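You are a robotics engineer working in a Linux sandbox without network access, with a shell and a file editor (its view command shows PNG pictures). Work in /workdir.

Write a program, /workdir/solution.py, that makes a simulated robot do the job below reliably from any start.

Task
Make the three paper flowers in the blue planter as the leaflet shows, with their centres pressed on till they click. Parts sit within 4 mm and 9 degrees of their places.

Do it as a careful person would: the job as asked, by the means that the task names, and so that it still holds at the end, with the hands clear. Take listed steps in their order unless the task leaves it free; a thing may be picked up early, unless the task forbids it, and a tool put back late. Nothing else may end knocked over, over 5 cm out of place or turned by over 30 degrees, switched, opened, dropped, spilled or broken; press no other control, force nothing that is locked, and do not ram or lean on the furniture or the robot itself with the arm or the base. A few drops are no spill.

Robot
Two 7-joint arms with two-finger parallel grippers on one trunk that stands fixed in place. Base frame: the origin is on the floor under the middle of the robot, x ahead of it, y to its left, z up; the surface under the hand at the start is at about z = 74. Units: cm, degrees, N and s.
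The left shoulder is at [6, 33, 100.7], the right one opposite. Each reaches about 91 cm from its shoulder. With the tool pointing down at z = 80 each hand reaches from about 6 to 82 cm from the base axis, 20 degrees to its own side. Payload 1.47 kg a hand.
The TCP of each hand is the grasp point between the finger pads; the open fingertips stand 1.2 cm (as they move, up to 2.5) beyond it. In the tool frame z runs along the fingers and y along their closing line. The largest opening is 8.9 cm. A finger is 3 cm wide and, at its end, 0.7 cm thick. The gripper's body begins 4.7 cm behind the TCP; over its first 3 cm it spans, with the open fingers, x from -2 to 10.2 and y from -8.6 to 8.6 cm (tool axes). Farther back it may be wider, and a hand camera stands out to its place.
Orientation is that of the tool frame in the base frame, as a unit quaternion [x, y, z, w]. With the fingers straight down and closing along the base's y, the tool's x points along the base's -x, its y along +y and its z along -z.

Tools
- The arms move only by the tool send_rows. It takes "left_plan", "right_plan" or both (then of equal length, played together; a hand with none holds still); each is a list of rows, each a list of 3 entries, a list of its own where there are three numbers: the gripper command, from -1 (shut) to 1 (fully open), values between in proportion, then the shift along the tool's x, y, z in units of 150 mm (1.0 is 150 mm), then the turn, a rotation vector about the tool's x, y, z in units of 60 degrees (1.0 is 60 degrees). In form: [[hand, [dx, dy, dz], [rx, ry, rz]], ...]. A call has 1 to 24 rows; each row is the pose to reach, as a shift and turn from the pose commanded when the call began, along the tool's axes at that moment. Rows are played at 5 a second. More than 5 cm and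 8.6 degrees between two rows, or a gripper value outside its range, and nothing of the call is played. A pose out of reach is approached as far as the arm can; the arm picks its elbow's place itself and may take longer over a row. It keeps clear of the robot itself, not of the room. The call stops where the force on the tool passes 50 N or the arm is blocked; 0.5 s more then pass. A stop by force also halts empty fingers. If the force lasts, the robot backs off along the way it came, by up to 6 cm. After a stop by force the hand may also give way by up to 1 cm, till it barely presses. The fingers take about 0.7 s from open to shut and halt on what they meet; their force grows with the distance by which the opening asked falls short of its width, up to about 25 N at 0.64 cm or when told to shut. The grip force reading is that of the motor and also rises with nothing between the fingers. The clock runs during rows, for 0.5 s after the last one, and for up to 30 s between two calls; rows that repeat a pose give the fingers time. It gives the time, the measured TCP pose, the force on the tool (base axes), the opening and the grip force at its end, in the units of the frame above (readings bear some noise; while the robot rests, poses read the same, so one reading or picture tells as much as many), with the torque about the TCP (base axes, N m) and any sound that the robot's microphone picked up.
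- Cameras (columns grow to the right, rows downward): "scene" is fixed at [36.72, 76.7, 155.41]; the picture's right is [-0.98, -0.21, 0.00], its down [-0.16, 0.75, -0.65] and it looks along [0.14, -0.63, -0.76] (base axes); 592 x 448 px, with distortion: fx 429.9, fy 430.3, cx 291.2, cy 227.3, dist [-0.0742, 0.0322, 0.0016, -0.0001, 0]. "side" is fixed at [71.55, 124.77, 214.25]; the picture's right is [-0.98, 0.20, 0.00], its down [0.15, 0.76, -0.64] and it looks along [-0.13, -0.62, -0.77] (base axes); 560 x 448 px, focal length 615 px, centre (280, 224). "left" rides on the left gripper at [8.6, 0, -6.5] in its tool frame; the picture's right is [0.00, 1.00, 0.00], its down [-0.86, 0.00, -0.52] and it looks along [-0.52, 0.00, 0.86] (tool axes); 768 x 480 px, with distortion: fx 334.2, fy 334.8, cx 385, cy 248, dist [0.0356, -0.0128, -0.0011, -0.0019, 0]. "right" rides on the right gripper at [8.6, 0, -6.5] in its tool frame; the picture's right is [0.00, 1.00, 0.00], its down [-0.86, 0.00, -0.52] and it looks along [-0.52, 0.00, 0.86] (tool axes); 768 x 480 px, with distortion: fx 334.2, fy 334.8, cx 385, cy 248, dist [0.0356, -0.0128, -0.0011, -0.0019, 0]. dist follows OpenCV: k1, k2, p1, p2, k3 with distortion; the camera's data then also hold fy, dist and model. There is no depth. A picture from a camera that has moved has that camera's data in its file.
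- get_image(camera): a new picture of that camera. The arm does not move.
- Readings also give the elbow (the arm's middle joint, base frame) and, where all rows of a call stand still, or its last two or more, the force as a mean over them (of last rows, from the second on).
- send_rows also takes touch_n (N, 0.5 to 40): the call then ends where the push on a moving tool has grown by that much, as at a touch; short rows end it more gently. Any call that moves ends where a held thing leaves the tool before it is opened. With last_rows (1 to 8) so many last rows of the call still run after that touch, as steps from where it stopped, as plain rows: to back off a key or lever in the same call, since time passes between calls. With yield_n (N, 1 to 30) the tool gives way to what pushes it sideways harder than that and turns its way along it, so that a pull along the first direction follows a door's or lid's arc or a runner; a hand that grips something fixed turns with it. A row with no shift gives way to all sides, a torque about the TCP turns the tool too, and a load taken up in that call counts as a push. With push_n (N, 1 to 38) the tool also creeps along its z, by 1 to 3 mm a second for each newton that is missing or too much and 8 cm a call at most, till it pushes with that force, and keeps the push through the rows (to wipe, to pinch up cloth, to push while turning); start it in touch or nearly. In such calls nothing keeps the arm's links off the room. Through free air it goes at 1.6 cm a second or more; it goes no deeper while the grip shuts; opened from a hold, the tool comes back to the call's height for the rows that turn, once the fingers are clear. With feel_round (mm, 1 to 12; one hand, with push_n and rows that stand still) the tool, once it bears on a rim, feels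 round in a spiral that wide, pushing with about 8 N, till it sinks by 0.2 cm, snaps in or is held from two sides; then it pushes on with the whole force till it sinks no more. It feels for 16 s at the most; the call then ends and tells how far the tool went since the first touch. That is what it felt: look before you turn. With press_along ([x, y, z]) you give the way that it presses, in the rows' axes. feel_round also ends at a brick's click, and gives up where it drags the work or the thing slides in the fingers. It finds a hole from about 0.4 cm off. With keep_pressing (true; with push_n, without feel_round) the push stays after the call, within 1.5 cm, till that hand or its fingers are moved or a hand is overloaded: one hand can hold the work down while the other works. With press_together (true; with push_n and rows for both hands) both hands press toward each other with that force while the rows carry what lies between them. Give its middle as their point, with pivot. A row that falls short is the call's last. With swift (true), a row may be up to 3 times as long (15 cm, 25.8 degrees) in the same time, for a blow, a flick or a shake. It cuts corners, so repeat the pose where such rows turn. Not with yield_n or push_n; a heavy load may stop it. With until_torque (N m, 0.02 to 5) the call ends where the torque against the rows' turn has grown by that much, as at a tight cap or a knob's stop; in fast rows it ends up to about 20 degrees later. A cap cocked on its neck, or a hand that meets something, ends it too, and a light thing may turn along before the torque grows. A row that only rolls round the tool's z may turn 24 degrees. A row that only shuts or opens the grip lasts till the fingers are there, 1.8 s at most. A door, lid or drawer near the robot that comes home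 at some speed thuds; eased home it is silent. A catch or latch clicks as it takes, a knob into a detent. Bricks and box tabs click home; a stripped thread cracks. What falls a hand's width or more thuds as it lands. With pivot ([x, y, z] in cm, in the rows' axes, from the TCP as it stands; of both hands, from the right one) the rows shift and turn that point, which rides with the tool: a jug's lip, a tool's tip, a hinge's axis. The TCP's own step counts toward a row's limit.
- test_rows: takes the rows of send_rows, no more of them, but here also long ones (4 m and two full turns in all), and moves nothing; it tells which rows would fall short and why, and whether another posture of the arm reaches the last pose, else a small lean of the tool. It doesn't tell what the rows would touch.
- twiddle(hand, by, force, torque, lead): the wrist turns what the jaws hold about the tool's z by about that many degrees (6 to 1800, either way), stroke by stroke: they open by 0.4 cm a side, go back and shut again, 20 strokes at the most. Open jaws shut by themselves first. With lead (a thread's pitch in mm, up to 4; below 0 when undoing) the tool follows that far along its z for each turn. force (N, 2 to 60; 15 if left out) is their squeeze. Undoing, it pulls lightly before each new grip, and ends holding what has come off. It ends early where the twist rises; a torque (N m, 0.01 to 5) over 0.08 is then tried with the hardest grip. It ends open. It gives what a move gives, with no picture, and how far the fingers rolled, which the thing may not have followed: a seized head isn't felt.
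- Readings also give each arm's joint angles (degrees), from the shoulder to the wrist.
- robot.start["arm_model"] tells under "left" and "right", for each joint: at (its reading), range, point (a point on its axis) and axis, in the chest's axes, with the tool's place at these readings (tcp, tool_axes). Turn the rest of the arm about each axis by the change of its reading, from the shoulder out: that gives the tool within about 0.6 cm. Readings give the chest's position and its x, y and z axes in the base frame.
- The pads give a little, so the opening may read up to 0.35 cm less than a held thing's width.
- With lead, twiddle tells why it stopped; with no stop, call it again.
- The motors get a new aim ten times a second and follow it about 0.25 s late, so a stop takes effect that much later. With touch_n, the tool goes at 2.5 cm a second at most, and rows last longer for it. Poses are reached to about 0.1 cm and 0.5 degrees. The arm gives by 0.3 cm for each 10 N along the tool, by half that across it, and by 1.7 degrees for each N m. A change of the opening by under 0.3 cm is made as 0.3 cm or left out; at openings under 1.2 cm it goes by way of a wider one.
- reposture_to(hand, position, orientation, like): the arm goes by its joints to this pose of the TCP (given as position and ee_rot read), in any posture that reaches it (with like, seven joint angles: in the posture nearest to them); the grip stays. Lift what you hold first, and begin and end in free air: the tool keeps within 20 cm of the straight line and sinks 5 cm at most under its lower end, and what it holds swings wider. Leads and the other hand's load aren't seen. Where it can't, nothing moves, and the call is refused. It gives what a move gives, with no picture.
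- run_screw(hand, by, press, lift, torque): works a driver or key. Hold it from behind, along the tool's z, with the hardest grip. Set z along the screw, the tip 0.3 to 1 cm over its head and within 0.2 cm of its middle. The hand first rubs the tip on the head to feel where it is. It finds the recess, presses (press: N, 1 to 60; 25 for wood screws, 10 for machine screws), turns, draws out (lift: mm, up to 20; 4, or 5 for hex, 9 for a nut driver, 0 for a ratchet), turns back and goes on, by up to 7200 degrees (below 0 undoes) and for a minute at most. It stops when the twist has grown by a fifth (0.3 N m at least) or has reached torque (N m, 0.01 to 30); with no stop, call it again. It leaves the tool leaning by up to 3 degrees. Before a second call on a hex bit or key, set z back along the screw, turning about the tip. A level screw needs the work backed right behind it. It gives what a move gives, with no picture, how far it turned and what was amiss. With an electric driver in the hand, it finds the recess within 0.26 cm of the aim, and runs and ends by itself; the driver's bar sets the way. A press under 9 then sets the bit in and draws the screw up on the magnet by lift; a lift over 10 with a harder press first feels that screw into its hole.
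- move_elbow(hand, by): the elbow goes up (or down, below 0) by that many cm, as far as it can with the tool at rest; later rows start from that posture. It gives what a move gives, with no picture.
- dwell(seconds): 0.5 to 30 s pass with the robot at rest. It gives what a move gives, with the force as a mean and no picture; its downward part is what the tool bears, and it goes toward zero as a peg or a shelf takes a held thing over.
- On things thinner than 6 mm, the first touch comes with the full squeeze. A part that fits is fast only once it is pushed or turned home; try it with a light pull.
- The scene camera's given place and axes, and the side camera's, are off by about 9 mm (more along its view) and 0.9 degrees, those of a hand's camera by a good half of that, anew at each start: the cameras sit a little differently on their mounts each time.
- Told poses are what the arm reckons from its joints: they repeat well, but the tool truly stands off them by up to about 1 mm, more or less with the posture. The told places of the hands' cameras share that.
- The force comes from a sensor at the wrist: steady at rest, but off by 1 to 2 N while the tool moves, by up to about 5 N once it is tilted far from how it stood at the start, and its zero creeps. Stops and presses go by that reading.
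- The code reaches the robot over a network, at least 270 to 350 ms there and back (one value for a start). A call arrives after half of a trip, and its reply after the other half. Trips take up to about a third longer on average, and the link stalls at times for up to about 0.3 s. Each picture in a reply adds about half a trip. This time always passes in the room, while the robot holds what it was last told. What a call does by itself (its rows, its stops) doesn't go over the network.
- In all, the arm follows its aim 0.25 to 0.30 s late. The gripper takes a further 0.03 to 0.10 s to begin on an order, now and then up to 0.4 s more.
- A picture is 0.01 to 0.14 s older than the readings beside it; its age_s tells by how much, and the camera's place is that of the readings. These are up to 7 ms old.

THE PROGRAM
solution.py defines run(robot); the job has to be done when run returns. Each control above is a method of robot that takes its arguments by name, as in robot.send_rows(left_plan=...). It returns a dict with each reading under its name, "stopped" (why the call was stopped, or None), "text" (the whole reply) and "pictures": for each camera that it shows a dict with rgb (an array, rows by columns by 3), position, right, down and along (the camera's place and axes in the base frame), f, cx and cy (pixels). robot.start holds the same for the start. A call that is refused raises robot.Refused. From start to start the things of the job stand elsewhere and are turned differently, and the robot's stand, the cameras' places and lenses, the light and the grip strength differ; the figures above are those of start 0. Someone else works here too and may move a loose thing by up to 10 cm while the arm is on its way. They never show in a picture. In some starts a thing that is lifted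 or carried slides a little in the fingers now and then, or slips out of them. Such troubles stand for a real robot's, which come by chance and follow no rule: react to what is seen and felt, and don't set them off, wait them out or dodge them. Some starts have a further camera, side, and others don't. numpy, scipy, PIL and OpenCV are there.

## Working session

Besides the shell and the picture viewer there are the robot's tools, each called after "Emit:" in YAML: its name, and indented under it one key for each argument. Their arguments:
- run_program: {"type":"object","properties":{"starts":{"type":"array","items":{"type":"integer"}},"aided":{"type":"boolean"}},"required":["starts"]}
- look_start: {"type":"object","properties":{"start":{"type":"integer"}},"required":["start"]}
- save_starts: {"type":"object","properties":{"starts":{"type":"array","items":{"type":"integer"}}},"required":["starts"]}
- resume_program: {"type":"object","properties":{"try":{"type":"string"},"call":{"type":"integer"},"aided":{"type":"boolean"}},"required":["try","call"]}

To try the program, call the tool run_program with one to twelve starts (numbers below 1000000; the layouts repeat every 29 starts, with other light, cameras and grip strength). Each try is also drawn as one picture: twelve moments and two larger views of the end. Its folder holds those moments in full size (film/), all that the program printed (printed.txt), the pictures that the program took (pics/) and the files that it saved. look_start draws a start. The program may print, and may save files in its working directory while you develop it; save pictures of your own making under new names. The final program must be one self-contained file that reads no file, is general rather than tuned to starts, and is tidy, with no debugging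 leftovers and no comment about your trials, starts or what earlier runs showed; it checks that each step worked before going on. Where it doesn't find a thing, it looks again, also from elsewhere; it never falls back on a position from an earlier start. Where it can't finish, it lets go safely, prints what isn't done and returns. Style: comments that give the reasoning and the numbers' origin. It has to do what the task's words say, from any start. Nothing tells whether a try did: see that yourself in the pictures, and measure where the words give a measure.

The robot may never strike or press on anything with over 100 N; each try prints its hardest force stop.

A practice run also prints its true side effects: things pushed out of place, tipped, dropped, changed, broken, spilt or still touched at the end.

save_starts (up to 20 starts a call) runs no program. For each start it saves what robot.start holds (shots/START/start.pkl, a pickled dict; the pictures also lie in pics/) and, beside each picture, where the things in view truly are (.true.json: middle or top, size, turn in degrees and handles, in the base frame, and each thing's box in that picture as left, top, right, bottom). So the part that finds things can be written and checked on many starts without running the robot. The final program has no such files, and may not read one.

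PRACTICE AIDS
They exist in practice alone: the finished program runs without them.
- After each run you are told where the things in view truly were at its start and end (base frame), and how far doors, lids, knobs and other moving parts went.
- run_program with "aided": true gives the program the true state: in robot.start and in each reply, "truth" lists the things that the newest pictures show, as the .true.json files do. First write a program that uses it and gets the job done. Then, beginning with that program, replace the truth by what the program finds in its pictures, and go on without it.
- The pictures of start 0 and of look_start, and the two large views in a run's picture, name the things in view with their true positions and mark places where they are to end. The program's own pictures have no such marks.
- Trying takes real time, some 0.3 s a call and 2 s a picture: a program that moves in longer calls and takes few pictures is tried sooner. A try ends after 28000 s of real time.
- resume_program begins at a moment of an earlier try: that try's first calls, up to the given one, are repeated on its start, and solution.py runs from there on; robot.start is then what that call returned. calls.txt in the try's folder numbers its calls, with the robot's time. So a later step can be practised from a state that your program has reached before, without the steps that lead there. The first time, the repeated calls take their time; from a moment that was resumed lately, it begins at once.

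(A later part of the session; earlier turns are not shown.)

```bash
cd /workdir/w; cat src/a_base.py src/b_parts.py src/c_vision.py
```

```text
"""Make three paper flowers in the blue planter.

The hand cameras are calibrated on the planter's holes. Parts are found by colour and
located by fitting their outlines to several pictures. Each is taken by its hub with the
corners of the finger pads, the hand leaning so that its camera looks down the hub, and is
lowered on to its stem by sight and touch. Every step is checked before the next.

Units are cm, degrees and N. A pose is a 4x4 matrix in the base frame.
"""
import collections
import copy
import functools
import itertools

import cv2
import numpy as np
from scipy import ndimage
from scipy.optimize import least_squares
from scipy.spatial.transform import Rotation


class Trouble(Exception):
    """A step went wrong, or cannot be done from the present state."""


# ---------------------------------------------------------------- geometry

UP = np.array([0.0, 0.0, 1.0])
norm = np.linalg.norm


def rotation(vector):
    return cv2.Rodrigues(np.radians(np.asarray(vector, float)))[0]


def turn_of(matrix):
    return np.degrees(Rotation.from_matrix(matrix[:3, :3]).as_rotvec())


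def frame(point=(0, 0, 0), axes=None):
    pose = np.eye(4)
    pose[:3, 3] = point
    if axes is not None:
        pose[:3, :3] = axes
    return pose


def rigid(pose):
    """The pose with its axes made square again, so that rounding errors cannot grow."""
    return frame(pose[:3, 3], Rotation.from_matrix(pose[:3, :3]).as_matrix())


def inverse(pose):
    return frame(-pose[:3, 3] @ pose[:3, :3], pose[:3, :3].T)


def apply(pose, points):
    return np.asarray(points, float) @ pose[:3, :3].T + pose[:3, 3]


def shifted(pose, vector):
    return frame(pose[:3, 3] + vector, pose[:3, :3])


def spin(angle):
    return frame(axes=rotation(UP * angle))


def heading(vector):
    return np.degrees(np.arctan2(vector[1], vector[0]))


def angle_between(a, b):
    return np.degrees(np.arctan2(norm(np.cross(a, b)), np.dot(a, b)))


def wrap(angle, period=360.0):
    return (angle + period / 2) % period - period / 2


def tipped(axis):
    """The shortest rotation that takes z to this axis."""
    about = np.cross(UP, axis)
    about = about / norm(about) if norm(about) > 1e-6 else np.array([1.0, 0, 0])
    return rotation(about * angle_between(UP, axis))


def leaning(yaw, pitch):
    """Tool axes. At pitch 0 the fingers point down; at yaw 0 the camera is on the robot's side.
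    A pitch below 0 leans the hand away from the camera, which then rides over the fingertips."""
    return rotation([0, 0, yaw]) @ rotation([0, 180 - pitch, 0])


def between(start, end, part):
    turn = turn_of(inverse(start) @ end)
    return frame(start[:3, 3] * (1 - part) + end[:3, 3] * part, start[:3, :3] @ rotation(turn * part))


def circle(radius, z, count=20):
    angles = np.arange(count) * 2 * np.pi / count
    return np.column_stack([radius * np.cos(angles), radius * np.sin(angles), np.full(count, z)])


def lathe(*profile):
    """Points of a round solid, from (radius, height) pairs."""
    return np.vstack([circle(radius, z) for radius, z in profile])


def grid(*ranges):
    return np.stack(np.meshgrid(*ranges, indexing="ij"), -1)


def corners(low, high):
    return grid(*zip(low, high)).reshape(-1, 3).astype(float)


# ---------------------------------------------------------------- the things of the job

TABLE = 74.0
BOARD = 0.8                      # thickness of the boards that some parts lie on
PLANTER_SIZE = (24.0, 5.4, 4.7)
HOLES = (-8.8, 8.8, 0.0)         # along the planter; the ends first, as the tall flower overhangs them
HOLE_DEPTH = 3.5
SOCKET_HEIGHT = 2.8              # the stems wait in wooden sockets
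COLLAR = 5.25                    # a stem's foot to the top of its collar
TIP = 3.1                        # length of the thin wooden tip over the green shaft


class Kind:
    """A shape, as measured in calibrated close-ups. Its frame is at its foot, z along its axis.
    The outlines are convex solids and thin sheets; folds is its symmetry, 0 if it is round."""

    def __init__(self, name, solids, sheets=(), radius=0.0, bore=0.0, folds=0):
        self.name, self.radius, self.bore, self.folds = name, radius, bore, folds
        outlines = list(solids) + list(sheets)
        self.points = np.vstack(outlines)
        self.cuts = np.cumsum([len(outline) for outline in outlines])[:-1]
        self.solids = len(solids)
        self.height = max(solid[:, 2].max() for solid in solids)
        self.span = norm(self.points[:, :2], axis=1).max()
        self.middle = np.array([0, 0, (self.points[:, 2].min() + self.height) / 2])
        self.cloud = np.vstack([solid[::4] for solid in solids] + [sheet[::3] for sheet in sheets])
        self.marks = self.cloud                 # the points that a picture of it should show
        self.core = None                        # a piece that is left out when it is compared with a picture
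        self.blank, self.blank_side = None, 0   # a piece of another colour, seen from above (1) or below (-1)

    def above(self, depth):
        """What shows of this shape when it stands so deep in a hole."""
        shape = copy.copy(self)
        shape.points = np.maximum(self.points, [-np.inf, -np.inf, depth])
        return shape


def petalled(name, radius, height, bore, folds, profile, cup):
    """A hub with petals. A petal's profile lists radius, half width and height; its sides curl up."""
    r, half, z = np.array(profile).T
    side = np.column_stack([r, half, z + cup * half ** 2])
    petal = np.vstack([side, side[::-1] * [1, -1, 1]])
    petals = [apply(spin(360 * i / folds), petal) for i in range(folds)]
    kind = Kind(name, [lathe((radius, 0), (radius, height))], petals, radius, bore, folds)
    kind.core = Kind("hub", [lathe((radius - 0.1, 0.2), (radius - 0.1, height))])   # bore, peg and shaded side
    kind.marks = kind.cloud[norm(kind.cloud[:, :2], axis=1) > kind.span / 2]
    return kind


def stem_kind(name, length):
    """Only the green of a stem is drawn, as its tip has the colour of the table."""
    shaft = lathe((0.52, 0), (0.52, length - TIP))
    collar = lathe((0.52, COLLAR - 0.65), (0.9, COLLAR - 0.2), (0.9, COLLAR))
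    kind = Kind(name, [shaft, collar], radius=0.52)
    kind.height = length
    kind.blank, kind.blank_side = Kind("tip", [lathe((0.29, length - TIP), (0.29, length))]), 1
    kind.cloud = np.vstack([circle(0.3 if z > length - TIP else 0.52, z, 4) for z in np.arange(length, 0, -1.1)]
                           + [circle(0.9, COLLAR, 6)])
    kind.marks = lathe((0.7, length - TIP), (0.7, length - TIP - 2.5))
    return kind


def planter_kind():
    length, width, height = PLANTER_SIZE
    kind = Kind("planter", [corners((-length / 2, -width / 2, 0), (length / 2, width / 2, height))], folds=2)
    kind.cloud = grid(np.linspace(-length / 2, length / 2, 21), [-width / 2, 0, width / 2],
                      np.linspace(1, height, 4)).reshape(-1, 3)
    return kind


PLANTER = planter_kind()
HOLE = Kind("hole", [circle(1.4, 0)])   # with the rim that has to show round it
SOCKET = Kind("socket", [lathe((1.6, 0), (1.6, SOCKET_HEIGHT))])
SHORT, TALL = stem_kind("short stem", 13.6), stem_kind("tall stem", 17.6)
LEAF = petalled("leaf pair", 0.92, 1.33, 0.62, 2, cup=-0.03, profile=[
    (0.9, 0.3, 0.2), (1.2, 0.55, 0.24), (1.6, 0.87, 0.36), (2.0, 1.06, 0.5), (2.4, 1.12, 0.64),
    (3.0, 0.92, 0.88), (3.5, 0.5, 1.13), (3.97, 0.01, 1.38)])
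LARGE = petalled("large ring", 0.8, 1.1, 0.35, 8, cup=-0.04, profile=[
    (0.8, 0.33, 0.2), (1.6, 0.7, 0.4), (2.3, 1.06, 0.66), (2.7, 1.04, 0.84), (3.1, 0.93, 1.03),
    (3.5, 0.62, 1.28), (3.79, 0.08, 1.48)])
SMALL = petalled("small ring", 0.8, 1.3, 0.35, 6, cup=-0.04, profile=[
    (0.8, 0.2, 0.12), (1.2, 0.5, 0.27), (1.6, 0.78, 0.47), (1.97, 0.89, 0.7), (2.27, 0.79, 0.88),
    (2.53, 0.49, 1.06), (2.67, 0.05, 1.2)])
CENTRE = Kind("centre", [lathe((1.04, 0), (1.04, 1.03), (0.72, 1.55))], radius=1.04, bore=0.33)
CENTRE.blank, CENTRE.blank_side = Kind("bore", [circle(CENTRE.bore, 0)]), -1
STEMS, RINGS = (SHORT, TALL), (LARGE, SMALL)


class Thing:
    def __init__(self, kind, colour, pose):
        self.kind, self.colour, self.pose = kind, colour, pose
        self.flower = None    # the hole of the planter that it is mounted over
        self.sunk = 0.0       # how much of its height is out of sight
        self.failed = []      # the tool axes with which it could not be taken
        self.misfit = 1.0     # the share of it that disagreed with the pictures in its last fit
        self.cost = np.inf    # that fit's sum of squares, which also shows small disagreements
        self.clicked = False  # whether it has been heard to snap on

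    def __str__(self):
        return f"{self.colour} {self.kind.name}"

    @property
    def shape(self):
        return self.kind.above(self.sunk) if self.sunk else self.kind

    @property
    def top(self):
        return apply(self.pose, self.kind.points)[:, 2].max()

    @property
    def middle(self):
        return apply(self.pose, self.kind.middle)

    @property
    def cloud(self):
        return apply(self.pose, self.kind.cloud)

    @property
    def tilt(self):
        return angle_between(self.pose[:3, 2], UP)


def fingertip(gap):
    """How far the fingertips stand beyond the TCP. Each finger swings on 5.5 cm links."""
    return np.sqrt(5.5 ** 2 - (gap / 2 - 0.9) ** 2) - 3.0


def finger_boxes(gap):
    """The finger on the +y side as boxes in the tool frame: pad, back plate, and links."""
    tip, y = fingertip(gap), gap / 2
    return [((-1.5, y, tip - 3.9), (1.5, y + 0.7, tip)),
            ((-0.9, y, tip - 3.9), (0.9, y + 1.4, tip - 0.9)),
            ((-1.5, y, tip - 5.3), (1.5, y + 2.2, tip - 3.6)),
            ((-1.5, y, tip - 6.5), (1.5, y + 3.6, tip - 4.9)),
            ((-1.5, 0, -9.0), (1.5, max(6.3, y + 4.2), tip - 6.0))]


# ---------------------------------------------------------------- vision

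CAMERA_IN_TOOL = rigid(frame((8.6, 0, -6.5), np.array([[0, 1, 0], [-0.8562, 0, -0.5166], [-0.5166, 0, 0.8562]]).T))

# Colours as (log R/G, log B/G) less those of the table in the same camera, which takes out shade
# and colour cast. Wood has several: the table, its dark grain, its glare, and the boards.
COLOURS = {"wood": [(0.0, 0.0), (0.04, -0.07), (-0.05, 0.08), (-0.10, -0.01)],
           "white": [(-0.21, 0.22)], "blue": [(-0.39, 0.39)], "pink": [(0.33, 0.46)],
           "purple": [(0.03, 0.71)], "orange": [(0.19, -0.29), (0.26, -0.45)],
           "yellow": [(-0.06, -0.63), (0.05, -0.6), (0.05, -0.42)], "green": [(-0.57, -0.27), (-0.48, -0.33)]}
# Glare pales these colours. The paler tones count only where they are much brighter than the table.
GLARE = {"white": [(-0.28, 0.3)], "yellow": [(-0.14, -0.45), (-0.22, -0.3)]}
NAMES = list(COLOURS)
# Petals tint their own shadow, and the planter's sides are as blue as its top. These are told
# from the thing by being darker than the brightest of it nearby, by this much (log).
SHADOW = {"pink": 0.7, "orange": 0.7, "purple": 0.7, "blue": 0.5}


def chroma(rgb):
    """Per pixel: log R/G, log B/G, log G, and by how much overexposure may have cut the first."""
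    r, g, b = np.moveaxis(np.log(rgb.astype(np.float32) + 4), -1, 0)
    return np.stack([r - g, b - g, g, np.float32(0.2) * (rgb[..., 0] > 248)], -1)


def colour_distances(tones):
    slack = tones[..., 3] / 2
    red, blue, dim = tones[..., 0] + slack, tones[..., 1], np.maximum(0.45 - tones[..., 2], 0) ** 2

    def squared_distance(a, b):
        return np.maximum(np.abs(red - a) - slack, 0) ** 2 + (blue - b) ** 2

    return np.sqrt([np.min([squared_distance(*tone) for tone in COLOURS[name]]
                           + [squared_distance(*tone) + dim for tone in GLARE.get(name, ())], axis=0) for name in NAMES])


def likeness(tones, colour, cell):
    """From 0 to 1: whether each pixel is nearer to this colour than to any other."""
    distances, own = colour_distances(tones), NAMES.index(colour)
    labels = distances.argmin(0)
    # Blends at an edge pass through third colours, so only those that fill some area are rivals.
    rivals = [i for i in range(len(NAMES)) if i != own
              and (NAMES[i] == "wood" or cv2.erode((labels == i).astype(np.uint8), disc(0.25 / cell)).any())]
    lead = distances[rivals].min(0) - distances[own] + 0.12 * (colour == "green")   # blur eats into dark green
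    like = np.clip(0.5 + lead / 0.12, 0, 1)
    if colour in SHADOW:
        nearby = np.ones((int(1.0 / cell) | 1,) * 2, np.uint8)
        brightest = cv2.dilate(np.where(like > 0.9, tones[..., 2], -9).astype(np.float32), nearby)
        like *= np.clip(0.5 + (tones[..., 2] - brightest + SHADOW[colour]) / 0.3, 0, 1)
    if colour == "yellow":   # a centre's bore shows as a dark spot within the yellow
        light = np.where(like > 0.5, tones[..., 2], -3).astype(np.float32)
        like *= np.clip((tones[..., 2] - cv2.morphologyEx(light, cv2.MORPH_CLOSE, disc(0.45 / cell)) + 0.6) / 0.35, 0, 1)
    return like.astype(np.float32)


def disc(radius):
    return cv2.getStructuringElement(cv2.MORPH_ELLIPSE, (2 * round(radius) + 1,) * 2)


def paint(canvas, kind, pixels, value=255):
    """Fill a shape's silhouette, given the pixels of its points."""
    for i, outline in enumerate(np.split(np.round(pixels * 8).astype(np.int32), kind.cuts)):
        cv2.fillPoly(canvas, [cv2.convexHull(outline) if i < kind.solids else outline], value, shift=3)


class View:
    """A picture of a hand camera, with the state of that hand when it was taken."""

    def __init__(self, picture, arm):
        self.arm, self.rgb, self.gap = arm, picture["rgb"], arm.gap
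        axes = np.column_stack([picture[name] for name in ("right", "down", "along")])
        self.told, self.told_tool = rigid(frame(picture["position"], axes)), arm.told
        self.focal = np.array([picture["f"], picture.get("fy", picture["f"])])
        self.centre = np.array([picture["cx"], picture["cy"]])
        self.lens = np.array(picture.get("dist", np.zeros(5)), float)
        self.size = np.array(self.rgb.shape[1::-1])
        self.load, self.hold = arm.load, arm.hold

    @property
    def camera(self):
        return shifted(self.told @ self.arm.mount, self.arm.offset)

    @property
    def tool(self):
        return shifted(self.told @ inverse(self.arm.camera_in_tool), self.arm.offset)

    def imagined(self, tool):
        """The same camera with the tool at another pose, to tell what it would have in sight there."""
        view = copy.copy(self)
        view.told = shifted(tool, -self.arm.offset) @ self.arm.camera_in_tool
        view.gap, view.load, view.hold = self.arm.gap, self.arm.load, self.arm.hold
        return view

    def labels(self):
        tones = chroma(cv2.GaussianBlur(self.rgb, (0, 0), 0.8)) - self.arm.table_colour
        return colour_distances(tones).argmin(0).astype(np.uint8)

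    def bare(self):
        """Where the picture shows a stretch of wood, rather than a speck of brown in something else."""
        wood = (self.labels == NAMES.index("wood")) & (chroma(self.rgb)[..., 2] > self.arm.table_colour[2] - 1.1)
        return cv2.erode(cv2.morphologyEx(wood.astype(np.uint8), cv2.MORPH_OPEN, disc(9)), disc(2)) * self.unhidden()

    def distort(self, flat):
        """Pixels of points on the camera's plane z = 1. The lens model holds only within the picture."""
        k1, k2, p1, p2, k3 = self.lens
        x, y = flat[..., 0], flat[..., 1]
        r2 = np.minimum(x * x + y * y, 2.2)
        radial = 1 + r2 * (k1 + r2 * (k2 + r2 * k3))
        bent = np.stack([x * radial + 2 * p1 * x * y + p2 * (r2 + 2 * x * x),
                         y * radial + 2 * p2 * x * y + p1 * (r2 + 2 * y * y)], -1)
        return bent * self.focal + self.centre

    def project(self, points):
        local = apply(inverse(self.camera), points)
        return self.distort(np.clip(local[..., :2] / np.maximum(local[..., 2:], 0.1), -9, 9))

    def frames(self, points):
        return np.all(np.abs(self.project(points) - self.size / 2) < self.size / 2, axis=-1)

    def sample(self, image, pixels, blend=cv2.INTER_LINEAR):
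        return cv2.remap(image, pixels.astype(np.float32), None, blend)

    def unhidden(self, shapes=()):
        """1 where neither the fingers nor these shapes (kind, pose) are, with 5 pixels to spare."""
        fingers = Kind("fingers", [corners(*box) * [1, side, 1] for box in finger_boxes(self.gap)[:4] for side in (1, -1)])
        canvas = np.zeros(self.rgb.shape[:2], np.uint8)
        for kind, pose in [(fingers, self.tool), *shapes]:
            paint(canvas, kind, self.project(apply(pose, kind.points)))
        canvas[[0, -1]] = canvas[:, [0, -1]] = 255
        return (cv2.dilate(canvas, disc(5)) == 0).astype(np.uint8)


class Patch:
    """An undistorted cut-out round a shape, with cells of a given size at the shape's distance.
    It holds how much each cell looks like the shape, to be compared with the drawn silhouette."""

    def __init__(self, view, shape, colour, pose, hidden=(), margin=0.6, cell=0.06):
        self.view, self.shape, self.cell, self.back = view, shape, cell, inverse(view.camera)
        local = apply(self.back @ pose, shape.points)
        self.scale = max(local[:, 2].mean(), 5.0) / cell
        flat = local[:, :2] / np.maximum(local[:, 2:], 2.0) * self.scale
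        edge = view.size / 2 / view.focal * self.scale
        self.corner = np.floor(np.clip(flat.min(0) - margin / cell, -edge, edge))
        far = np.clip(flat.max(0) + margin / cell, -edge, edge)
        self.width, self.height = np.maximum(far - self.corner, 2).astype(int)
        cells = grid(np.arange(self.height), np.arange(self.width))[..., ::-1]
        pixels = view.distort((cells + self.corner) / self.scale)
        smooth = cv2.GaussianBlur(view.rgb, (0, 0), max(0.6, 0.4 * view.focal[0] / self.scale))
        self.tones = chroma(view.sample(smooth, pixels)) - view.arm.table_colour
        self.weight = view.sample(view.unhidden(hidden), pixels).astype(np.float32)
        self.seen = likeness(self.tones, colour, cell) if colour else None
        self.hub = self.weight * self.draw(pose, shape.core) if shape.core else 0 * self.weight
        self.weight -= self.hub

    def cells(self, pose, points):
        local = apply(self.back @ pose, points)
        return local[:, :2] / np.maximum(local[:, 2:], 1.0) * self.scale - self.corner

    def draw(self, pose, shape=None):
        """A silhouette, drawn three times as fine for soft edges."""
        shape = shape or self.shape
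        canvas = np.zeros((3 * self.height, 3 * self.width), np.uint8)
        paint(canvas, shape, 3 * self.cells(pose, shape.points) + 1)
        if shape.blank and (inverse(self.back @ pose)[2, 3] - shape.blank.middle[2]) * shape.blank_side > 0:
            paint(canvas, shape.blank, 3 * self.cells(pose, shape.blank.points) + 1, 0)
        return cv2.resize(canvas, (self.width, self.height), interpolation=cv2.INTER_AREA) / np.float32(255)

    def difference(self, pose):
        """Drawn less seen. Blur moves all colour edges in or out a little, so an even rim is taken off."""
        drawn = self.draw(pose)
        wrong, rim = (cv2.GaussianBlur(image * self.weight, (0, 0), 1.3) for image in
                      (drawn - self.seen, cv2.morphologyEx(drawn, cv2.MORPH_GRADIENT, disc(1))))
        return wrong - rim * np.clip(np.vdot(wrong, rim) / (np.vdot(rim, rim) + 1), -0.6, 0.6)

    def areas(self, pose):
        """The areas that disagree, that are drawn and in sight, and that are drawn at all."""
        drawn = self.draw(pose)
        wrong = np.clip(2 * np.abs(self.difference(pose)) - 0.4, 0, 1) * cv2.dilate(drawn, disc(0.3 / self.cell))
        lacking = max(0, np.sum(self.hub * (1 - 3 * self.seen)))   # a third of a hub, at least, shows its colour
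        return np.array([wrong.sum() + lacking, (drawn * self.weight + self.hub).sum(), drawn.sum()]) * self.cell ** 2


def misfit(patches, pose):
    """The share of the visible silhouette that disagrees with the pictures; 1 if little is visible."""
    wrong, visible, drawn = sum(patch.areas(pose) for patch in patches)
    return wrong / visible if visible > 0.1 * drawn + 0.5 else 1.0


def fit(patches, kind, expected, spread, start=None, joint=None, rounds=10):
    """The pose whose silhouettes agree best with the patches (Gauss-Newton), and its cost. spread says how
    far off the expected pose may be, along and about the axes of joint: the shape's middle, unless given."""
    joint = expected @ frame(kind.middle) if joint is None else joint
    rest = inverse(joint) @ expected

    def posed(change):
        return joint @ frame(change[:3], rotation(change[3:])) @ rest

    def residual(change):
        # Scaled so that 10 cm of outline that lie 0.2 mm off count about as much as one spread.
        pose = posed(change)
        return np.concatenate([patch.difference(pose).ravel() * 30 * patch.cell for patch in patches] + [change / spread])

    offset = np.eye(4) if start is None else inverse(joint) @ start @ inverse(rest)
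    change = np.r_[offset[:3, 3], turn_of(offset)]
    lever = max(1.5, kind.span, kind.height / 2)
    probes = 0.7 * patches[0].cell * np.r_[np.ones(3), np.full(3, np.degrees(1 / lever))]
    now = residual(change)
    for _ in range(rounds):
        jacobian = np.column_stack([(residual(change + probe) - residual(change - probe)) / (2 * probe.sum())
                                    for probe in np.diag(probes)])
        step = -np.linalg.solve(jacobian.T @ jacobian, jacobian.T @ now)
        after, step = min(((residual(change + step * gain), step * gain) for gain in (0.4, 1.0, 2.5)),
                          key=lambda option: norm(option[0]))
        if norm(after) > norm(now):
            break
        now, change = after, change + step
        if np.abs(step / probes).max() < 0.1:
            break
    return rigid(posed(change)), float(now @ now)


class Map:
    """The share of the views that show each colour at the cells of a level plane."""
    CELL = 0.3
    XY = grid(np.arange(17, 104, CELL), np.arange(-78, 78, CELL))

    def __init__(self, views, z, shapes=()):
        points = np.dstack([self.XY, np.full(self.XY.shape[:2], z)])
        self.votes = np.zeros((len(NAMES), *self.XY.shape[:2]), np.float32)
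        for view in views:
            pixels = view.project(points)
            load = [(view.load.kind, view.tool @ view.hold)] if view.load else []
            labels = view.sample((view.labels + 1) * view.unhidden([*shapes, *load]), pixels, cv2.INTER_NEAREST)
            self.votes += labels == np.arange(1, len(NAMES) + 1)[:, None, None]
        self.count = self.votes.sum(0)

    def share(self, colour):
        return self.votes[NAMES.index(colour)] / np.maximum(self.count, 1)

    @classmethod
    def bare(cls, views, z):
        """The cells at this height through which some view sees wood."""
        points = np.dstack([cls.XY, np.full(cls.XY.shape[:2], z)])
        return np.any([view.sample(view.bare, view.project(points), cv2.INTER_NEAREST) for view in views], axis=0)

    @classmethod
    def footprint(cls, kind, pose, grow=0.0):
        canvas = np.zeros(cls.XY.shape[:2], np.uint8)
        paint(canvas, kind, (apply(pose, kind.points)[:, 1::-1] - cls.XY[0, 0, ::-1]) / cls.CELL)
        return cv2.dilate(canvas, disc(grow / cls.CELL)) > 0

    @classmethod
    def matches(cls, share, kind, least, most):
        """Poses at which the shape's top view is full of the colour and a band round it is not."""
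        size = int((kind.span + 2.0) / cls.CELL)
        yaws = np.arange(0, 360 / kind.folds, 60 / kind.span) if kind.folds else [0.0]
        scores = []
        for yaw in yaws:
            inside = np.zeros((2 * size + 1,) * 2, np.uint8)
            paint(inside, kind, apply(spin(yaw), kind.points)[:, 1::-1] / cls.CELL + size)
            band = cv2.dilate(inside, disc(1.8 / cls.CELL)) - cv2.dilate(inside, disc(0.3 / cls.CELL))
            scores.append(cv2.filter2D(share, -1, inside / inside.sum() - band / band.sum()))
        best, which = np.max(scores, axis=0), np.argmax(scores, axis=0)
        for _ in range(most):
            cell = np.unravel_index(best.argmax(), best.shape)
            if best[cell] < least:
                return
            yield frame((*cls.XY[cell], TABLE)) @ spin(yaws[which[cell]])
            best[norm(cls.XY - cls.XY[cell], axis=-1) < max(2.0, 0.9 * kind.span)] = 0


def find_hole(view, point):
    """The middle of the planter's dark hole near this point, on the level of the point; or None."""
    cell, size = 0.05, 44
    cells = grid(*[np.arange(-size, size + 1) * cell] * 2)
    pixels = view.project(point + np.dstack([cells, np.zeros(cells.shape[:2])]))
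    load = [(view.load.kind, view.tool @ view.hold)] if view.load else []
    unhidden = view.sample(view.unhidden(load), pixels) > 0
    blue = view.sample(view.rgb[..., 2].astype(np.float32), pixels)
    depth = blue / np.maximum(cv2.morphologyEx(cv2.blur(blue, (3, 3)), cv2.MORPH_CLOSE, disc(0.9 / cell)), 1)
    blobs, count = ndimage.label((depth < 0.62) & unhidden)
    for blob in (blobs == i + 1 for i in range(count)):
        if not 0.8 < blob.sum() * cell ** 2 < 1.5:   # the holes are 1.2 cm across
            continue
        middle = cells[blob].mean(0)
        radius = norm(cells - middle, axis=-1)
        around = (radius > 0.8) & (radius < 1.0)
        on_top = view.sample(view.labels, pixels, cv2.INTER_NEAREST)[around] == NAMES.index("blue")
        if radius[blob].max() < 0.75 and unhidden[radius < 0.8].all() and on_top.mean() > 0.6:
            dark = np.clip((0.85 - depth) / 0.3, 0, 1) * (radius < 0.8)
            return point + np.r_[np.tensordot(dark, cells, 2) / dark.sum(), 0]
    return None
```

```bash
cd /workdir/w; cat src/f_bench.py
```

```text
# ---------------------------------------------------------------- the table and what is on it

KIT = {(SHORT, "green"): 2, (TALL, "green"): 1, (LEAF, "green"): 3, (LARGE, "pink"): 2, (LARGE, "purple"): 1,
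       (SMALL, "white"): 2, (SMALL, "orange"): 1, (CENTRE, "yellow"): 3}

# How far a thing may be from where it is expected: along its x, y, z, and about them.
ROUGH = np.array([1, 1, 1, 25, 25, 25.0])
LOOSE = np.array([0.5, 0.5, 0.3, 5, 5, 10.0])
STANDING = np.array([0.5, 0.5, 0.05, 0.5, 0.5, 1.0])
LEVEL = np.array([0.7, 0.7, 0.5, 0.1, 0.1, 10.0])
MISFIT = 0.3   # right poses leave a tenth or so of the silhouette unexplained, wrong ones over a third


def aimed(point, axes, sight):
    """The tool pose with these axes that has a point at this place in its camera's frame."""
    return frame(point - axes @ apply(CAMERA_IN_TOOL, sight), axes)


class Bench:
    """What is known of the table, and the means to look at it."""

    def __init__(self, robot):
        readings = dict(robot.start)
        self.arms = [Arm(robot, name, readings) for name in ("right", "left")]
        self.planter = Thing(PLANTER, "pale blue", np.eye(4))
        self.things = []
        self.surveyed = False
        self.slips = 0
        # Until the table has been seen, the hands stay higher than a stem in its socket.
        self.room = grid(np.arange(48, 100, 3.0), np.arange(-70, 70, 3.0), [TABLE + 19]).reshape(-1, 3)

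    def other(self, arm):
        return self.arms[arm is self.arms[0]]

    def home(self, arm):
        """High in front of its own shoulder, out of the other arm's way."""
        return frame((arm.shoulder[0] + 26, arm.shoulder[1] + 2 * arm.side, TABLE + 28), leaning(180, 0))

    def cloud(self, arm, without=(), parked=True):
        """Everything that this arm must not touch, with the other arm at home or where it is now."""
        other = self.other(arm)
        return np.vstack([self.room, arm_cloud(other, other.solve(self.home(other)) if parked else other.joints)]
                         + [thing.cloud for thing in self.things if thing is not arm.load and thing not in without])

    def forget(self, thing):
        self.things.remove(thing)

    def dropped(self, arm):
        """Whether the load is gone: the fingers are told to shut, and do so only then."""
        if arm.load is None or arm.gap > 0.25:
            return False
        print(f"The {arm.load} slipped from the fingers.")
        self.forget(arm.load)
        self.slips += 1
        arm.load = None
        return True

    def check_grip(self, arm):
        if self.dropped(arm):
            raise Trouble("the hand is empty")

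    def park(self, arm):
        """Take an arm home, with less room than usual rather than not at all."""
        if norm(arm.pose - self.home(arm)) > 1:
            cloud = self.cloud(arm, parked=False)
            if not any(Route(arm, cloud, margin).follow(self.home(arm)) for margin in (ROOMY, ROOMY / 2)):
                raise Trouble(f"no way home for the {arm.name} arm")

    def reach(self, arm, goal):
        """Bring an arm to a pose, by way of its home if need be; False if there is no way."""
        self.park(self.other(arm))
        route, home = Route(arm, self.cloud(arm)), self.home(arm)
        there = route.follow(goal)
        if not there and route.plan(goal, (home, arm.solve(home))):
            self.park(arm)
            there = route.follow(goal)
        self.check_grip(arm)
        return there

    def travel(self, arm, goal):
        if not self.reach(arm, goal):
            raise Trouble(f"no free way for the {arm.name} arm")

    def look(self, arm):
        """Take a picture for the work in hand. If it shows wood where the planter's top should be, nothing
        near the planter is safe to do. The beige band on its sides rules out a test of the whole box."""
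        view = arm.look()
        top = apply(self.planter.pose, grid(np.arange(-11.5, 12), np.linspace(-2.2, 2.2, 6), [PLANTER.height])[:, :, 0])
        wood = view.bare * view.unhidden(self.hiders(self.planter, view))
        if view.sample(wood, view.project(top), cv2.INTER_NEAREST).mean() > 0.07:
            self.follow_planter(arm)
            raise Trouble("the planter is not where it was")
        return view

    def visit(self, arm, choices):
        """For each list of poses, take a picture from the first one that the arm can get to."""
        route, views = Route(arm, self.cloud(arm)), []
        for poses in choices:
            if any(route.roomy(pose, ROOMY) and self.reach(arm, pose) for pose in poses):
                views.append(arm.look())
        return views

    def far_side(self, arm, point):
        """The yaw that puts the camera on the side away from the shoulder, the middle of the wrist's range."""
        return heading(point - arm.shoulder) + 180

    def overview(self, arm, shift=0):
        """Pictures straight down from 38 cm, each 85 cm wide, over this arm's half of the table.
        The last is from home: it shows the near edge, which the fingers hide in the others."""
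        points = [np.array([x + shift, (y + shift) * arm.side, TABLE + 27])
                  for x, y in ((48, 8), (72, 14), (70, 38), (54, 46), (46, 30))]
        return self.visit(arm, [[frame(point + lift * UP, leaning(self.far_side(arm, point), pitch))
                                 for lift in (0, 4) for pitch in (-35, -25, -45)] for point in points] + [[self.home(arm)]])

    def circle_planter(self, arm):
        """Seven pictures of the planter's holes, with the hand turned in as different ways as it can be."""
        route, top = Route(arm, self.cloud(arm)), self.hole(0)
        poses = []
        for turn, pitch in itertools.product(range(-135, 136, 15), (-55, -30, -5)):
            axes = leaning(self.far_side(arm, top) + turn, pitch)
            choices = (aimed(top, axes, (0, -0.2 * distance, distance)) for distance in (27, 31, 35, 39))
            poses += [(turn, pose) for pose in itertools.islice((p for p in choices if route.roomy(p, ROOMY)), 1)]
        chosen = poses[:1]
        while len(chosen) < min(7, len(poses)):
            chosen.append(max(poses, key=lambda new: min(norm(new[1][:3, :3] - old[:3, :3]) for _, old in chosen)))
        return self.visit(arm, [[pose] for _, pose in sorted(chosen, key=lambda choice: choice[0])])

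    def shown(self, thing, view):
        """The share of a thing that is in a view and hidden by nothing known."""
        pixels = view.project(apply(thing.pose, thing.kind.marks))
        return view.sample(view.unhidden(self.hiders(thing, view)), pixels[None]).mean()

    def viewpoints(self, arm, thing, axes):
        """Two tool poses with these axes from which a thing shows well from different sides; or none.
        They are 17 cm from it if there is room, as from there the least of it is hidden."""
        route, marks = Route(arm, self.cloud(arm)), apply(thing.pose, thing.kind.marks)
        options, slant = [], 0.55 if thing.kind in STEMS else 0.38   # from straight above, a stem shows little
        for distance in (17, 20, 24, 28, 33):
            for sight in circle(slant * distance, distance, 12):
                pose = aimed(marks.mean(0), axes, sight)
                shown = self.shown(thing, arm.view.imagined(pose))
                if shown > 0.6 and route.roomy(pose, 1.3):
                    options.append((shown - 0.02 * distance, sight / distance, pose))
            if sum(worth > 0.9 - 0.02 * distance for worth, *_ in options) > 4:
                break
        pairs = [(a[0] + b[0] + min(norm(a[1] - b[1]), 0.7), a[2], b[2])
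                 for a, b in itertools.combinations(options, 2) if norm(a[1] - b[1]) > 0.3]
        return max(pairs, key=lambda pair: pair[0], default=())[1:]

    def sightings(self, arm, thing, axes):
        """Pairs of pictures of a thing from above, each from other places. The first is taken by this arm, with
        the hand turned as it will be for the work, if that can be done: the errors of that posture then cancel."""
        yaw = heading(axes[:, 1]) - 90
        turns = (0, 35, -35, 70, -70, 120, -120, 180)
        for arm, pitches in itertools.product((arm, self.other(arm)), ((-35, -15), (-55, 5))):
            for turn, pitch in itertools.product(turns, pitches):
                poses = self.viewpoints(arm, thing, leaning(yaw + turn, pitch))
                poses = sorted(poses, key=lambda pose: norm(pose - arm.pose))
                views = [self.look(arm) for pose in poses if self.reach(arm, pose)]
                if len(views) == 2:
                    yield views
        raise Trouble(f"no place from which to look at the {thing}")

    def stereo(self, arm, thing, axes):
        return next(self.sightings(arm, thing, axes))

    def hole(self, along):
        return apply(self.planter.pose, (along, 0, PLANTER.height))

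    def measure_table_colour(self, arm, views):
        points = grid(np.arange(30, 75.0), np.arange(-45, 45.0), [TABLE])[:, :, 0]
        tones = np.vstack([chroma(view.sample(view.rgb, view.project(points)))
                           [view.sample(view.unhidden(), view.project(points)) > 0] for view in views])
        middle = np.median(tones, axis=0)
        table = (norm(tones[:, :2] - middle[:2], axis=1) < 0.15) & (np.abs(tones[:, 2] - middle[2] + 0.2) < 0.4)
        arm.table_colour = np.median(tones[table], axis=0) * np.float32([1, 1, 1, 0])

    def calibrate(self, arm, views):
        """Bundle adjustment of the camera's mount and the planter's place on the holes seen from all round."""
        # The camera's told place in the tool may lie some millimetres ahead of the nominal one, along its view.
        # That part of the gap between the two told poses turns with the hand; the rest of it does not.
        terms = np.vstack([np.column_stack([view.told[:3, 2], np.eye(3)]) for view in views])
        gaps = np.concatenate([(view.told @ inverse(CAMERA_IN_TOOL) - view.told_tool)[:3, 3] for view in views])
        arm.camera_in_tool = CAMERA_IN_TOOL @ frame(UP * max(0, np.linalg.lstsq(terms, gaps, rcond=None)[0][0]))
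        for _ in range(2):   # the second pass finds the holes that the first, rough mount missed
            found = [(view, along, find_hole(view, self.hole(along))) for view in views for along in HOLES]
            found = [(view, along, view.project(point)) for view, along, point in found if point is not None]
            if len(found) < 10:
                return False
            before = self.planter.pose

            def residual(values):
                arm.mount = frame(values[:3], rotation(values[3:6]))
                arm.offset = UP * values[6]
                self.planter.pose = before @ frame((*values[7:9], 0)) @ spin(values[9])
                misses = [view.project(self.hole(along)) - pixel for view, along, pixel in found]
                return np.concatenate([*misses, values[:6] * 0.4])   # the mount is off by some 6 mm and 0.6 degrees

            result = least_squares(residual, np.zeros(10), loss="soft_l1", f_scale=0.5)
            misses = residual(result.x)[:-6]
        arm.trust(arm.look())
        return np.percentile(np.abs(misses), 85) < 0.8

    def hiders(self, thing, view):
        """The shapes (kind, pose) that may stand before a thing in a view, or be mistaken for it."""
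        return [(other.shape, view.tool @ view.hold if other is view.load else other.pose)
                for other in self.things if other is not thing
                and (other is view.load or other.colour == thing.colour
                     or other.top > thing.top + 0.4 and thing is not view.load)]

    def patches(self, thing, views, margin=0.6, cell=0.06):
        return [Patch(view, thing.shape, thing.colour, thing.pose, self.hiders(thing, view), margin, cell)
                for view in views]

    def best_patches(self, thing, views, count=4, **options):
        """The cut-outs of the views that show the thing wholly and from near."""
        patches = self.patches(thing, [view for view in views if view.frames(thing.middle)], **options)
        worth = []
        for patch in patches:
            drawn = patch.draw(thing.pose)
            weight = patch.weight + patch.hub
            seen = (patch.seen * weight * cv2.dilate(drawn, disc(0.6 / patch.cell))).sum()
            shown = min((drawn * weight).sum(), 1.3 * seen) / (drawn.sum() + 1) * patch.view.frames(thing.cloud).mean()
            worth.append(shown ** 3 / norm(patch.view.camera[:3, 3] - thing.middle) * (shown > 0.4))
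        return [patches[i] for i in np.argsort(worth)[::-1][:count] if worth[i] > 0]

    def make_out(self, thing, views):
        """Find how a roughly placed part lies: flat, askew on some edge, on its side or upside down."""
        kind = thing.kind
        patches = self.best_patches(thing, views, margin=1.6, cell=0.1)
        if len(patches) < 2:
            return False
        middle = frame(thing.middle, thing.pose[:3, :3] if kind in STEMS else rotation(UP * heading(thing.pose[:, 0])))
        ways = [(turn, LEVEL if kind is CENTRE else ROUGH) for turn in ((0, 0, 0), (180, 0, 0))]
        if kind is CENTRE:   # its outline tells too little of a tilt, so it is only tried in the ways it can rest
            ways += [(turn_of(rotation(UP * yaw) @ rotation([90, 0, 0])), LEVEL * [1, 1, 1, 1, 1, 3])
                     for yaw in range(0, 360, 60)]
        elif kind not in STEMS:
            ways += [(turn, ROUGH) for turn in [(25, 0, 0), (-25, 0, 0), (0, 25, 0), (0, -25, 0)]
                     + [(90, 0, 0), (-90, 0, 0)] * (kind is LEAF)]
        fits = [fit(patches, kind, middle @ frame(axes=rotation(turn)) @ frame(-kind.middle), spread, joint=middle)
                for turn, spread in ways]
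        # Most parts stand upright, so another way of lying has to fit clearly better.
        thing.pose = min(fits, key=lambda found: found[1] * (1 if found[0][2, 2] > 0.7 else 1.15))[0]
        return self.locate(thing, [patch.view for patch in patches])

    def refine(self, thing, views, spread, joint=None):
        """Fit a thing to these views; if it is not there, leave it as it was and return False."""
        before = thing.pose
        for margin, cell in ((1.5, 0.12), (0.6, 0.06)):
            patches = self.patches(thing, views, margin, cell)
            thing.pose, thing.cost = fit(patches, thing.kind, before, spread, thing.pose, joint)
        thing.misfit = misfit(patches, thing.pose)
        if thing.misfit > MISFIT:
            thing.pose = before
        return thing.misfit <= MISFIT

    def locate(self, thing, views):
        """Refine the pose of a part that rests on the table, or of a stem that stands on its board."""
        spread = LEVEL if thing.kind is CENTRE else STANDING if thing.sunk else LOOSE
        found = self.refine(thing, views, spread, frame(thing.middle))
        return found and not (thing.sunk and abs(thing.pose[2, 3] - TABLE - BOARD) > 1)

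    def place_planter(self, pose):
        """Set the planter level on the table at this pose, with its flowers."""
        change = frame((*pose[:2, 3], TABLE)) @ spin(heading(pose[:, 0])) @ inverse(self.planter.pose)
        for thing in [self.planter] + [thing for thing in self.things if thing.flower is not None]:
            thing.pose = rigid(change @ thing.pose)

    def find_planter(self, views):
        """Place the planter roughly. Only blue and wood have a vote, as flowers may stand over it. The robot's
        base and the tin are bluish too, so it must be well on the table and, once known, not far from where it was."""
        votes = Map(views, TABLE + PLANTER.height).votes
        blue, wood = votes[NAMES.index("blue")], votes[NAMES.index("wood")]
        for pose in Map.matches(blue / (blue + wood + 0.1), PLANTER, 0.3, 15):
            if pose[0, 3] > 28 and not (self.things and norm((pose - self.planter.pose)[:3, 3]) > 20):
                self.place_planter(pose @ spin(180 * (pose[:, 0] @ self.planter.pose[:, 0] < 0)))
                return True
        return False

    def follow_planter(self, arm):
        """See whether the planter has been moved, by the outline of its top."""
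        before, views = self.planter.pose, self.circle_planter(arm)
        found = self.find_planter(views + self.overview(arm))
        for _ in range(2):   # the flowers that mask it are better placed the second time
            top = Thing(PLANTER.above(PLANTER.height), "blue", self.planter.pose)
            found = found and self.refine(top, views, STANDING * [2, 2, 1, 0.1, 0.1, 5])
            self.place_planter(top.pose)
        if found and np.abs(apply(self.planter.pose, PLANTER.points) - apply(before, PLANTER.points)).max() > 0.3:
            print("The planter has been moved.")
            return True
        self.place_planter(before)
        return False

    def shapes(self, level=TABLE):
        """The known things that could hide a part on this level, or be mistaken for it. Above the
        table, what the part may be lying on is left out, unless it has the colour that is sought."""
        sought = {colour for kind, colour in KIT if self.missing(kind, colour)}
        return [(thing.shape, thing.pose) for thing in self.things if all(thing is not arm.load for arm in self.arms)
                and (level < TABLE + 3 or thing.top > level + 1 or thing.colour in sought)]

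    def find_stems(self, views):
        """Standing stems are the thin columns that are green at every height."""
        green = np.mean([Map(views, TABLE + z, self.shapes()).share("green") for z in (4.5, 6.5, 8.5, 10.5)], axis=0)
        options = []
        for pose in Map.matches(green, Kind("shaft", [circle(0.45, 0)]), 0.4, 5):
            stem = Thing(TALL, "green", shifted(pose, UP * BOARD))
            stem.sunk = SOCKET_HEIGHT
            patches = self.best_patches(stem, views, 6, margin=1.0, cell=0.1)
            fits = []
            for kind in STEMS if len(patches) > 1 else ():
                for patch in patches:
                    patch.shape = kind.above(stem.sunk)
                fits.append((*fit(patches, kind, stem.pose, STANDING), kind))
            options += [(cost / sum(found[1] for found in fits), stem, kind, fitted, patches) for fitted, cost, kind in fits]
        # The stem whose length is plainest gets its name first; a doubtful one takes the name that is left.
        for doubt, stem, kind, fitted, patches in sorted(options, key=lambda option: option[0]):
            if doubt < 0.6 and stem not in self.things and self.missing(kind, "green"):
                stem.kind, stem.pose = kind, fitted
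                if self.locate(stem, [patch.view for patch in patches]):
                    self.things += [stem, Thing(SOCKET, "wood", frame(stem.pose[:3, 3]))]

    def find_fallen_stems(self, views):
        """A stem that lies or leans is a rod of green in space; its collar tells which end is the foot."""
        heights = TABLE + np.arange(0.6, 10, 0.6)
        maps = (Map(views, z, self.shapes(z)) for z in heights)
        green = [(level.share("green") > 0.7) & (level.count > 1) for level in maps]
        blobs = ndimage.label(green, np.ones((3, 3, 3)))[0]
        for label in np.argsort(-np.bincount(blobs.ravel())[1:])[:3] + 1:
            layer, i, j = np.nonzero(blobs == label)
            points = np.column_stack([Map.XY[i, j], heights[layer]])
            axis = np.linalg.svd(points - points.mean(0), full_matrices=False)[2][0]
            along = (points - points.mean(0)) @ axis
            middle = points.mean(0) + axis * (along.min() + along.max()) / 2
            for kind in sorted(STEMS, key=lambda kind: abs(kind.height - TIP - np.ptp(along))):
                stem = Thing(kind, "green", frame(middle, tipped(axis)) @ frame(-kind.middle))
                if np.ptp(along) > 5 and self.missing(kind, "green") and self.make_out(stem, views):
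                    self.things.append(stem)
                    break

    def missing(self, kind, colour):
        return KIT[kind, colour] - sum(thing.kind is kind and thing.colour == colour for thing in self.things)

    def find_flat_parts(self, views, floor, ground):
        """Match the parts' top views on one level. ground marks the cells that a part may lie among."""
        level = Map(views, floor + 0.8, self.shapes(floor + 0.8))
        for kind, colour in KIT:
            if kind in STEMS or not self.missing(kind, colour):
                continue
            for pose in Map.matches(level.share(colour), kind, 0.25, self.missing(kind, colour) + 3):
                around = np.abs(norm(Map.XY - pose[:2, 3], axis=-1) - kind.span - 1.5) < 1
                thing = Thing(kind, colour, shifted(pose, UP * (floor - TABLE)))
                if self.missing(kind, colour) and ground[around].mean() > 0.5 and self.make_out(thing, views):
                    self.things.append(thing)

    def find_parts(self, views):
        """Add the parts that these views show and that are not yet known."""
        if any(self.missing(kind, "green") for kind in STEMS):
            self.find_stems(views)
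        # A part lies on wood or by the planter, unlike the flowers printed on the leaflet.
        near_planter = Map.footprint(PLANTER, self.planter.pose, 5.0)
        self.find_flat_parts(views, TABLE + BOARD / 2, Map.bare(views, TABLE + BOARD / 2) | near_planter)
        # One that was dropped may also lie on the planter, on its leaves or on its petals.
        for floor in np.arange(self.planter.top + 0.5, max(thing.top for thing in self.things) + 1, 2.0):
            if any(self.missing(*part) for part in KIT):
                self.find_flat_parts(views, floor, near_planter)
        if any(self.missing(kind, "green") for kind in STEMS):
            self.find_fallen_stems(views)

    def map_room(self, views):
        """Carve away the space through which some view saw the table. What remains, and is no part
        of the job, is furniture or wall: the leaflet, the tin, the basket, and whatever they hide."""
        levels = np.arange(0.5, 30, 2.5)
        solid = np.array([~Map.bare(views, TABLE + z) for z in levels])
        for thing in self.things:
            solid[0] &= ~Map.footprint(thing.kind, thing.pose, 3.0 if thing is self.planter else 1.5)
        solid[0] = ndimage.binary_opening(solid[0], disc(1.5 / Map.CELL)) & (Map.XY[..., 0] > 33)
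        solid[0] = ndimage.binary_closing(np.pad(solid[0], 9, "edge"), disc(2 / Map.CELL))[9:-9, 9:-9]
        columns = np.cumprod(solid, axis=0)[:, ::5, ::5] > 0
        columns = np.concatenate([columns[:1], columns, *[columns[-1:]] * 12])   # walls go on upwards
        skin = columns & ~ndimage.binary_erosion(columns, border_value=1)
        layer, i, j = np.nonzero(skin)
        self.room = np.column_stack([Map.XY[::5, ::5][i, j], TABLE + levels[0] + 2.5 * layer])

    def survey(self, shift):
        """Look over the table, calibrate both cameras, and find the parts and the furniture."""
        self.things, places = [], []
        views = [view for arm in self.arms for view in [arm.view] + self.overview(arm, shift)]
        for arm in self.arms:
            self.measure_table_colour(arm, [view for view in views if view.arm is arm])
        if not self.find_planter(views):
            raise Trouble("the planter is not in sight")
        for arm in self.arms[::-1]:
            views += self.circle_planter(arm)
            if not self.calibrate(arm, [view for view in views if view.arm is arm]):
                raise Trouble(f"the {arm.name} camera does not show the planter's holes")
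            places.append(self.planter.pose)
        # Each arm stands off its told place by a millimetre or two, yet both must agree at the planter.
        miss, second = (places[0] - places[1])[:3, 3], self.arms[0]
        if norm(miss) > 0.7:
            raise Trouble("the planter has been moved")
        second.offset = second.offset + miss
        second.trust(second.view)
        self.planter.pose = places[0]
        self.things = [self.planter]
        self.find_parts(views)
        for arm in self.arms:
            if any(self.missing(*part) for part in KIT):
                views += self.overview(arm, 5 - shift)
                self.find_parts(views)
        self.map_room(views)
        self.surveyed = True

    def search(self, kind, colour):
        """Look over the table for a part whose place is not known, from somewhere else each time."""
        views = []
        for shift, arm in itertools.product((0, None, 5, -5), self.arms[::-1] if kind in (*STEMS, LARGE) else self.arms):
            if not self.missing(kind, colour):
                return
            views += self.circle_planter(arm) if shift is None else self.overview(arm, shift)
            self.find_parts(views)
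```

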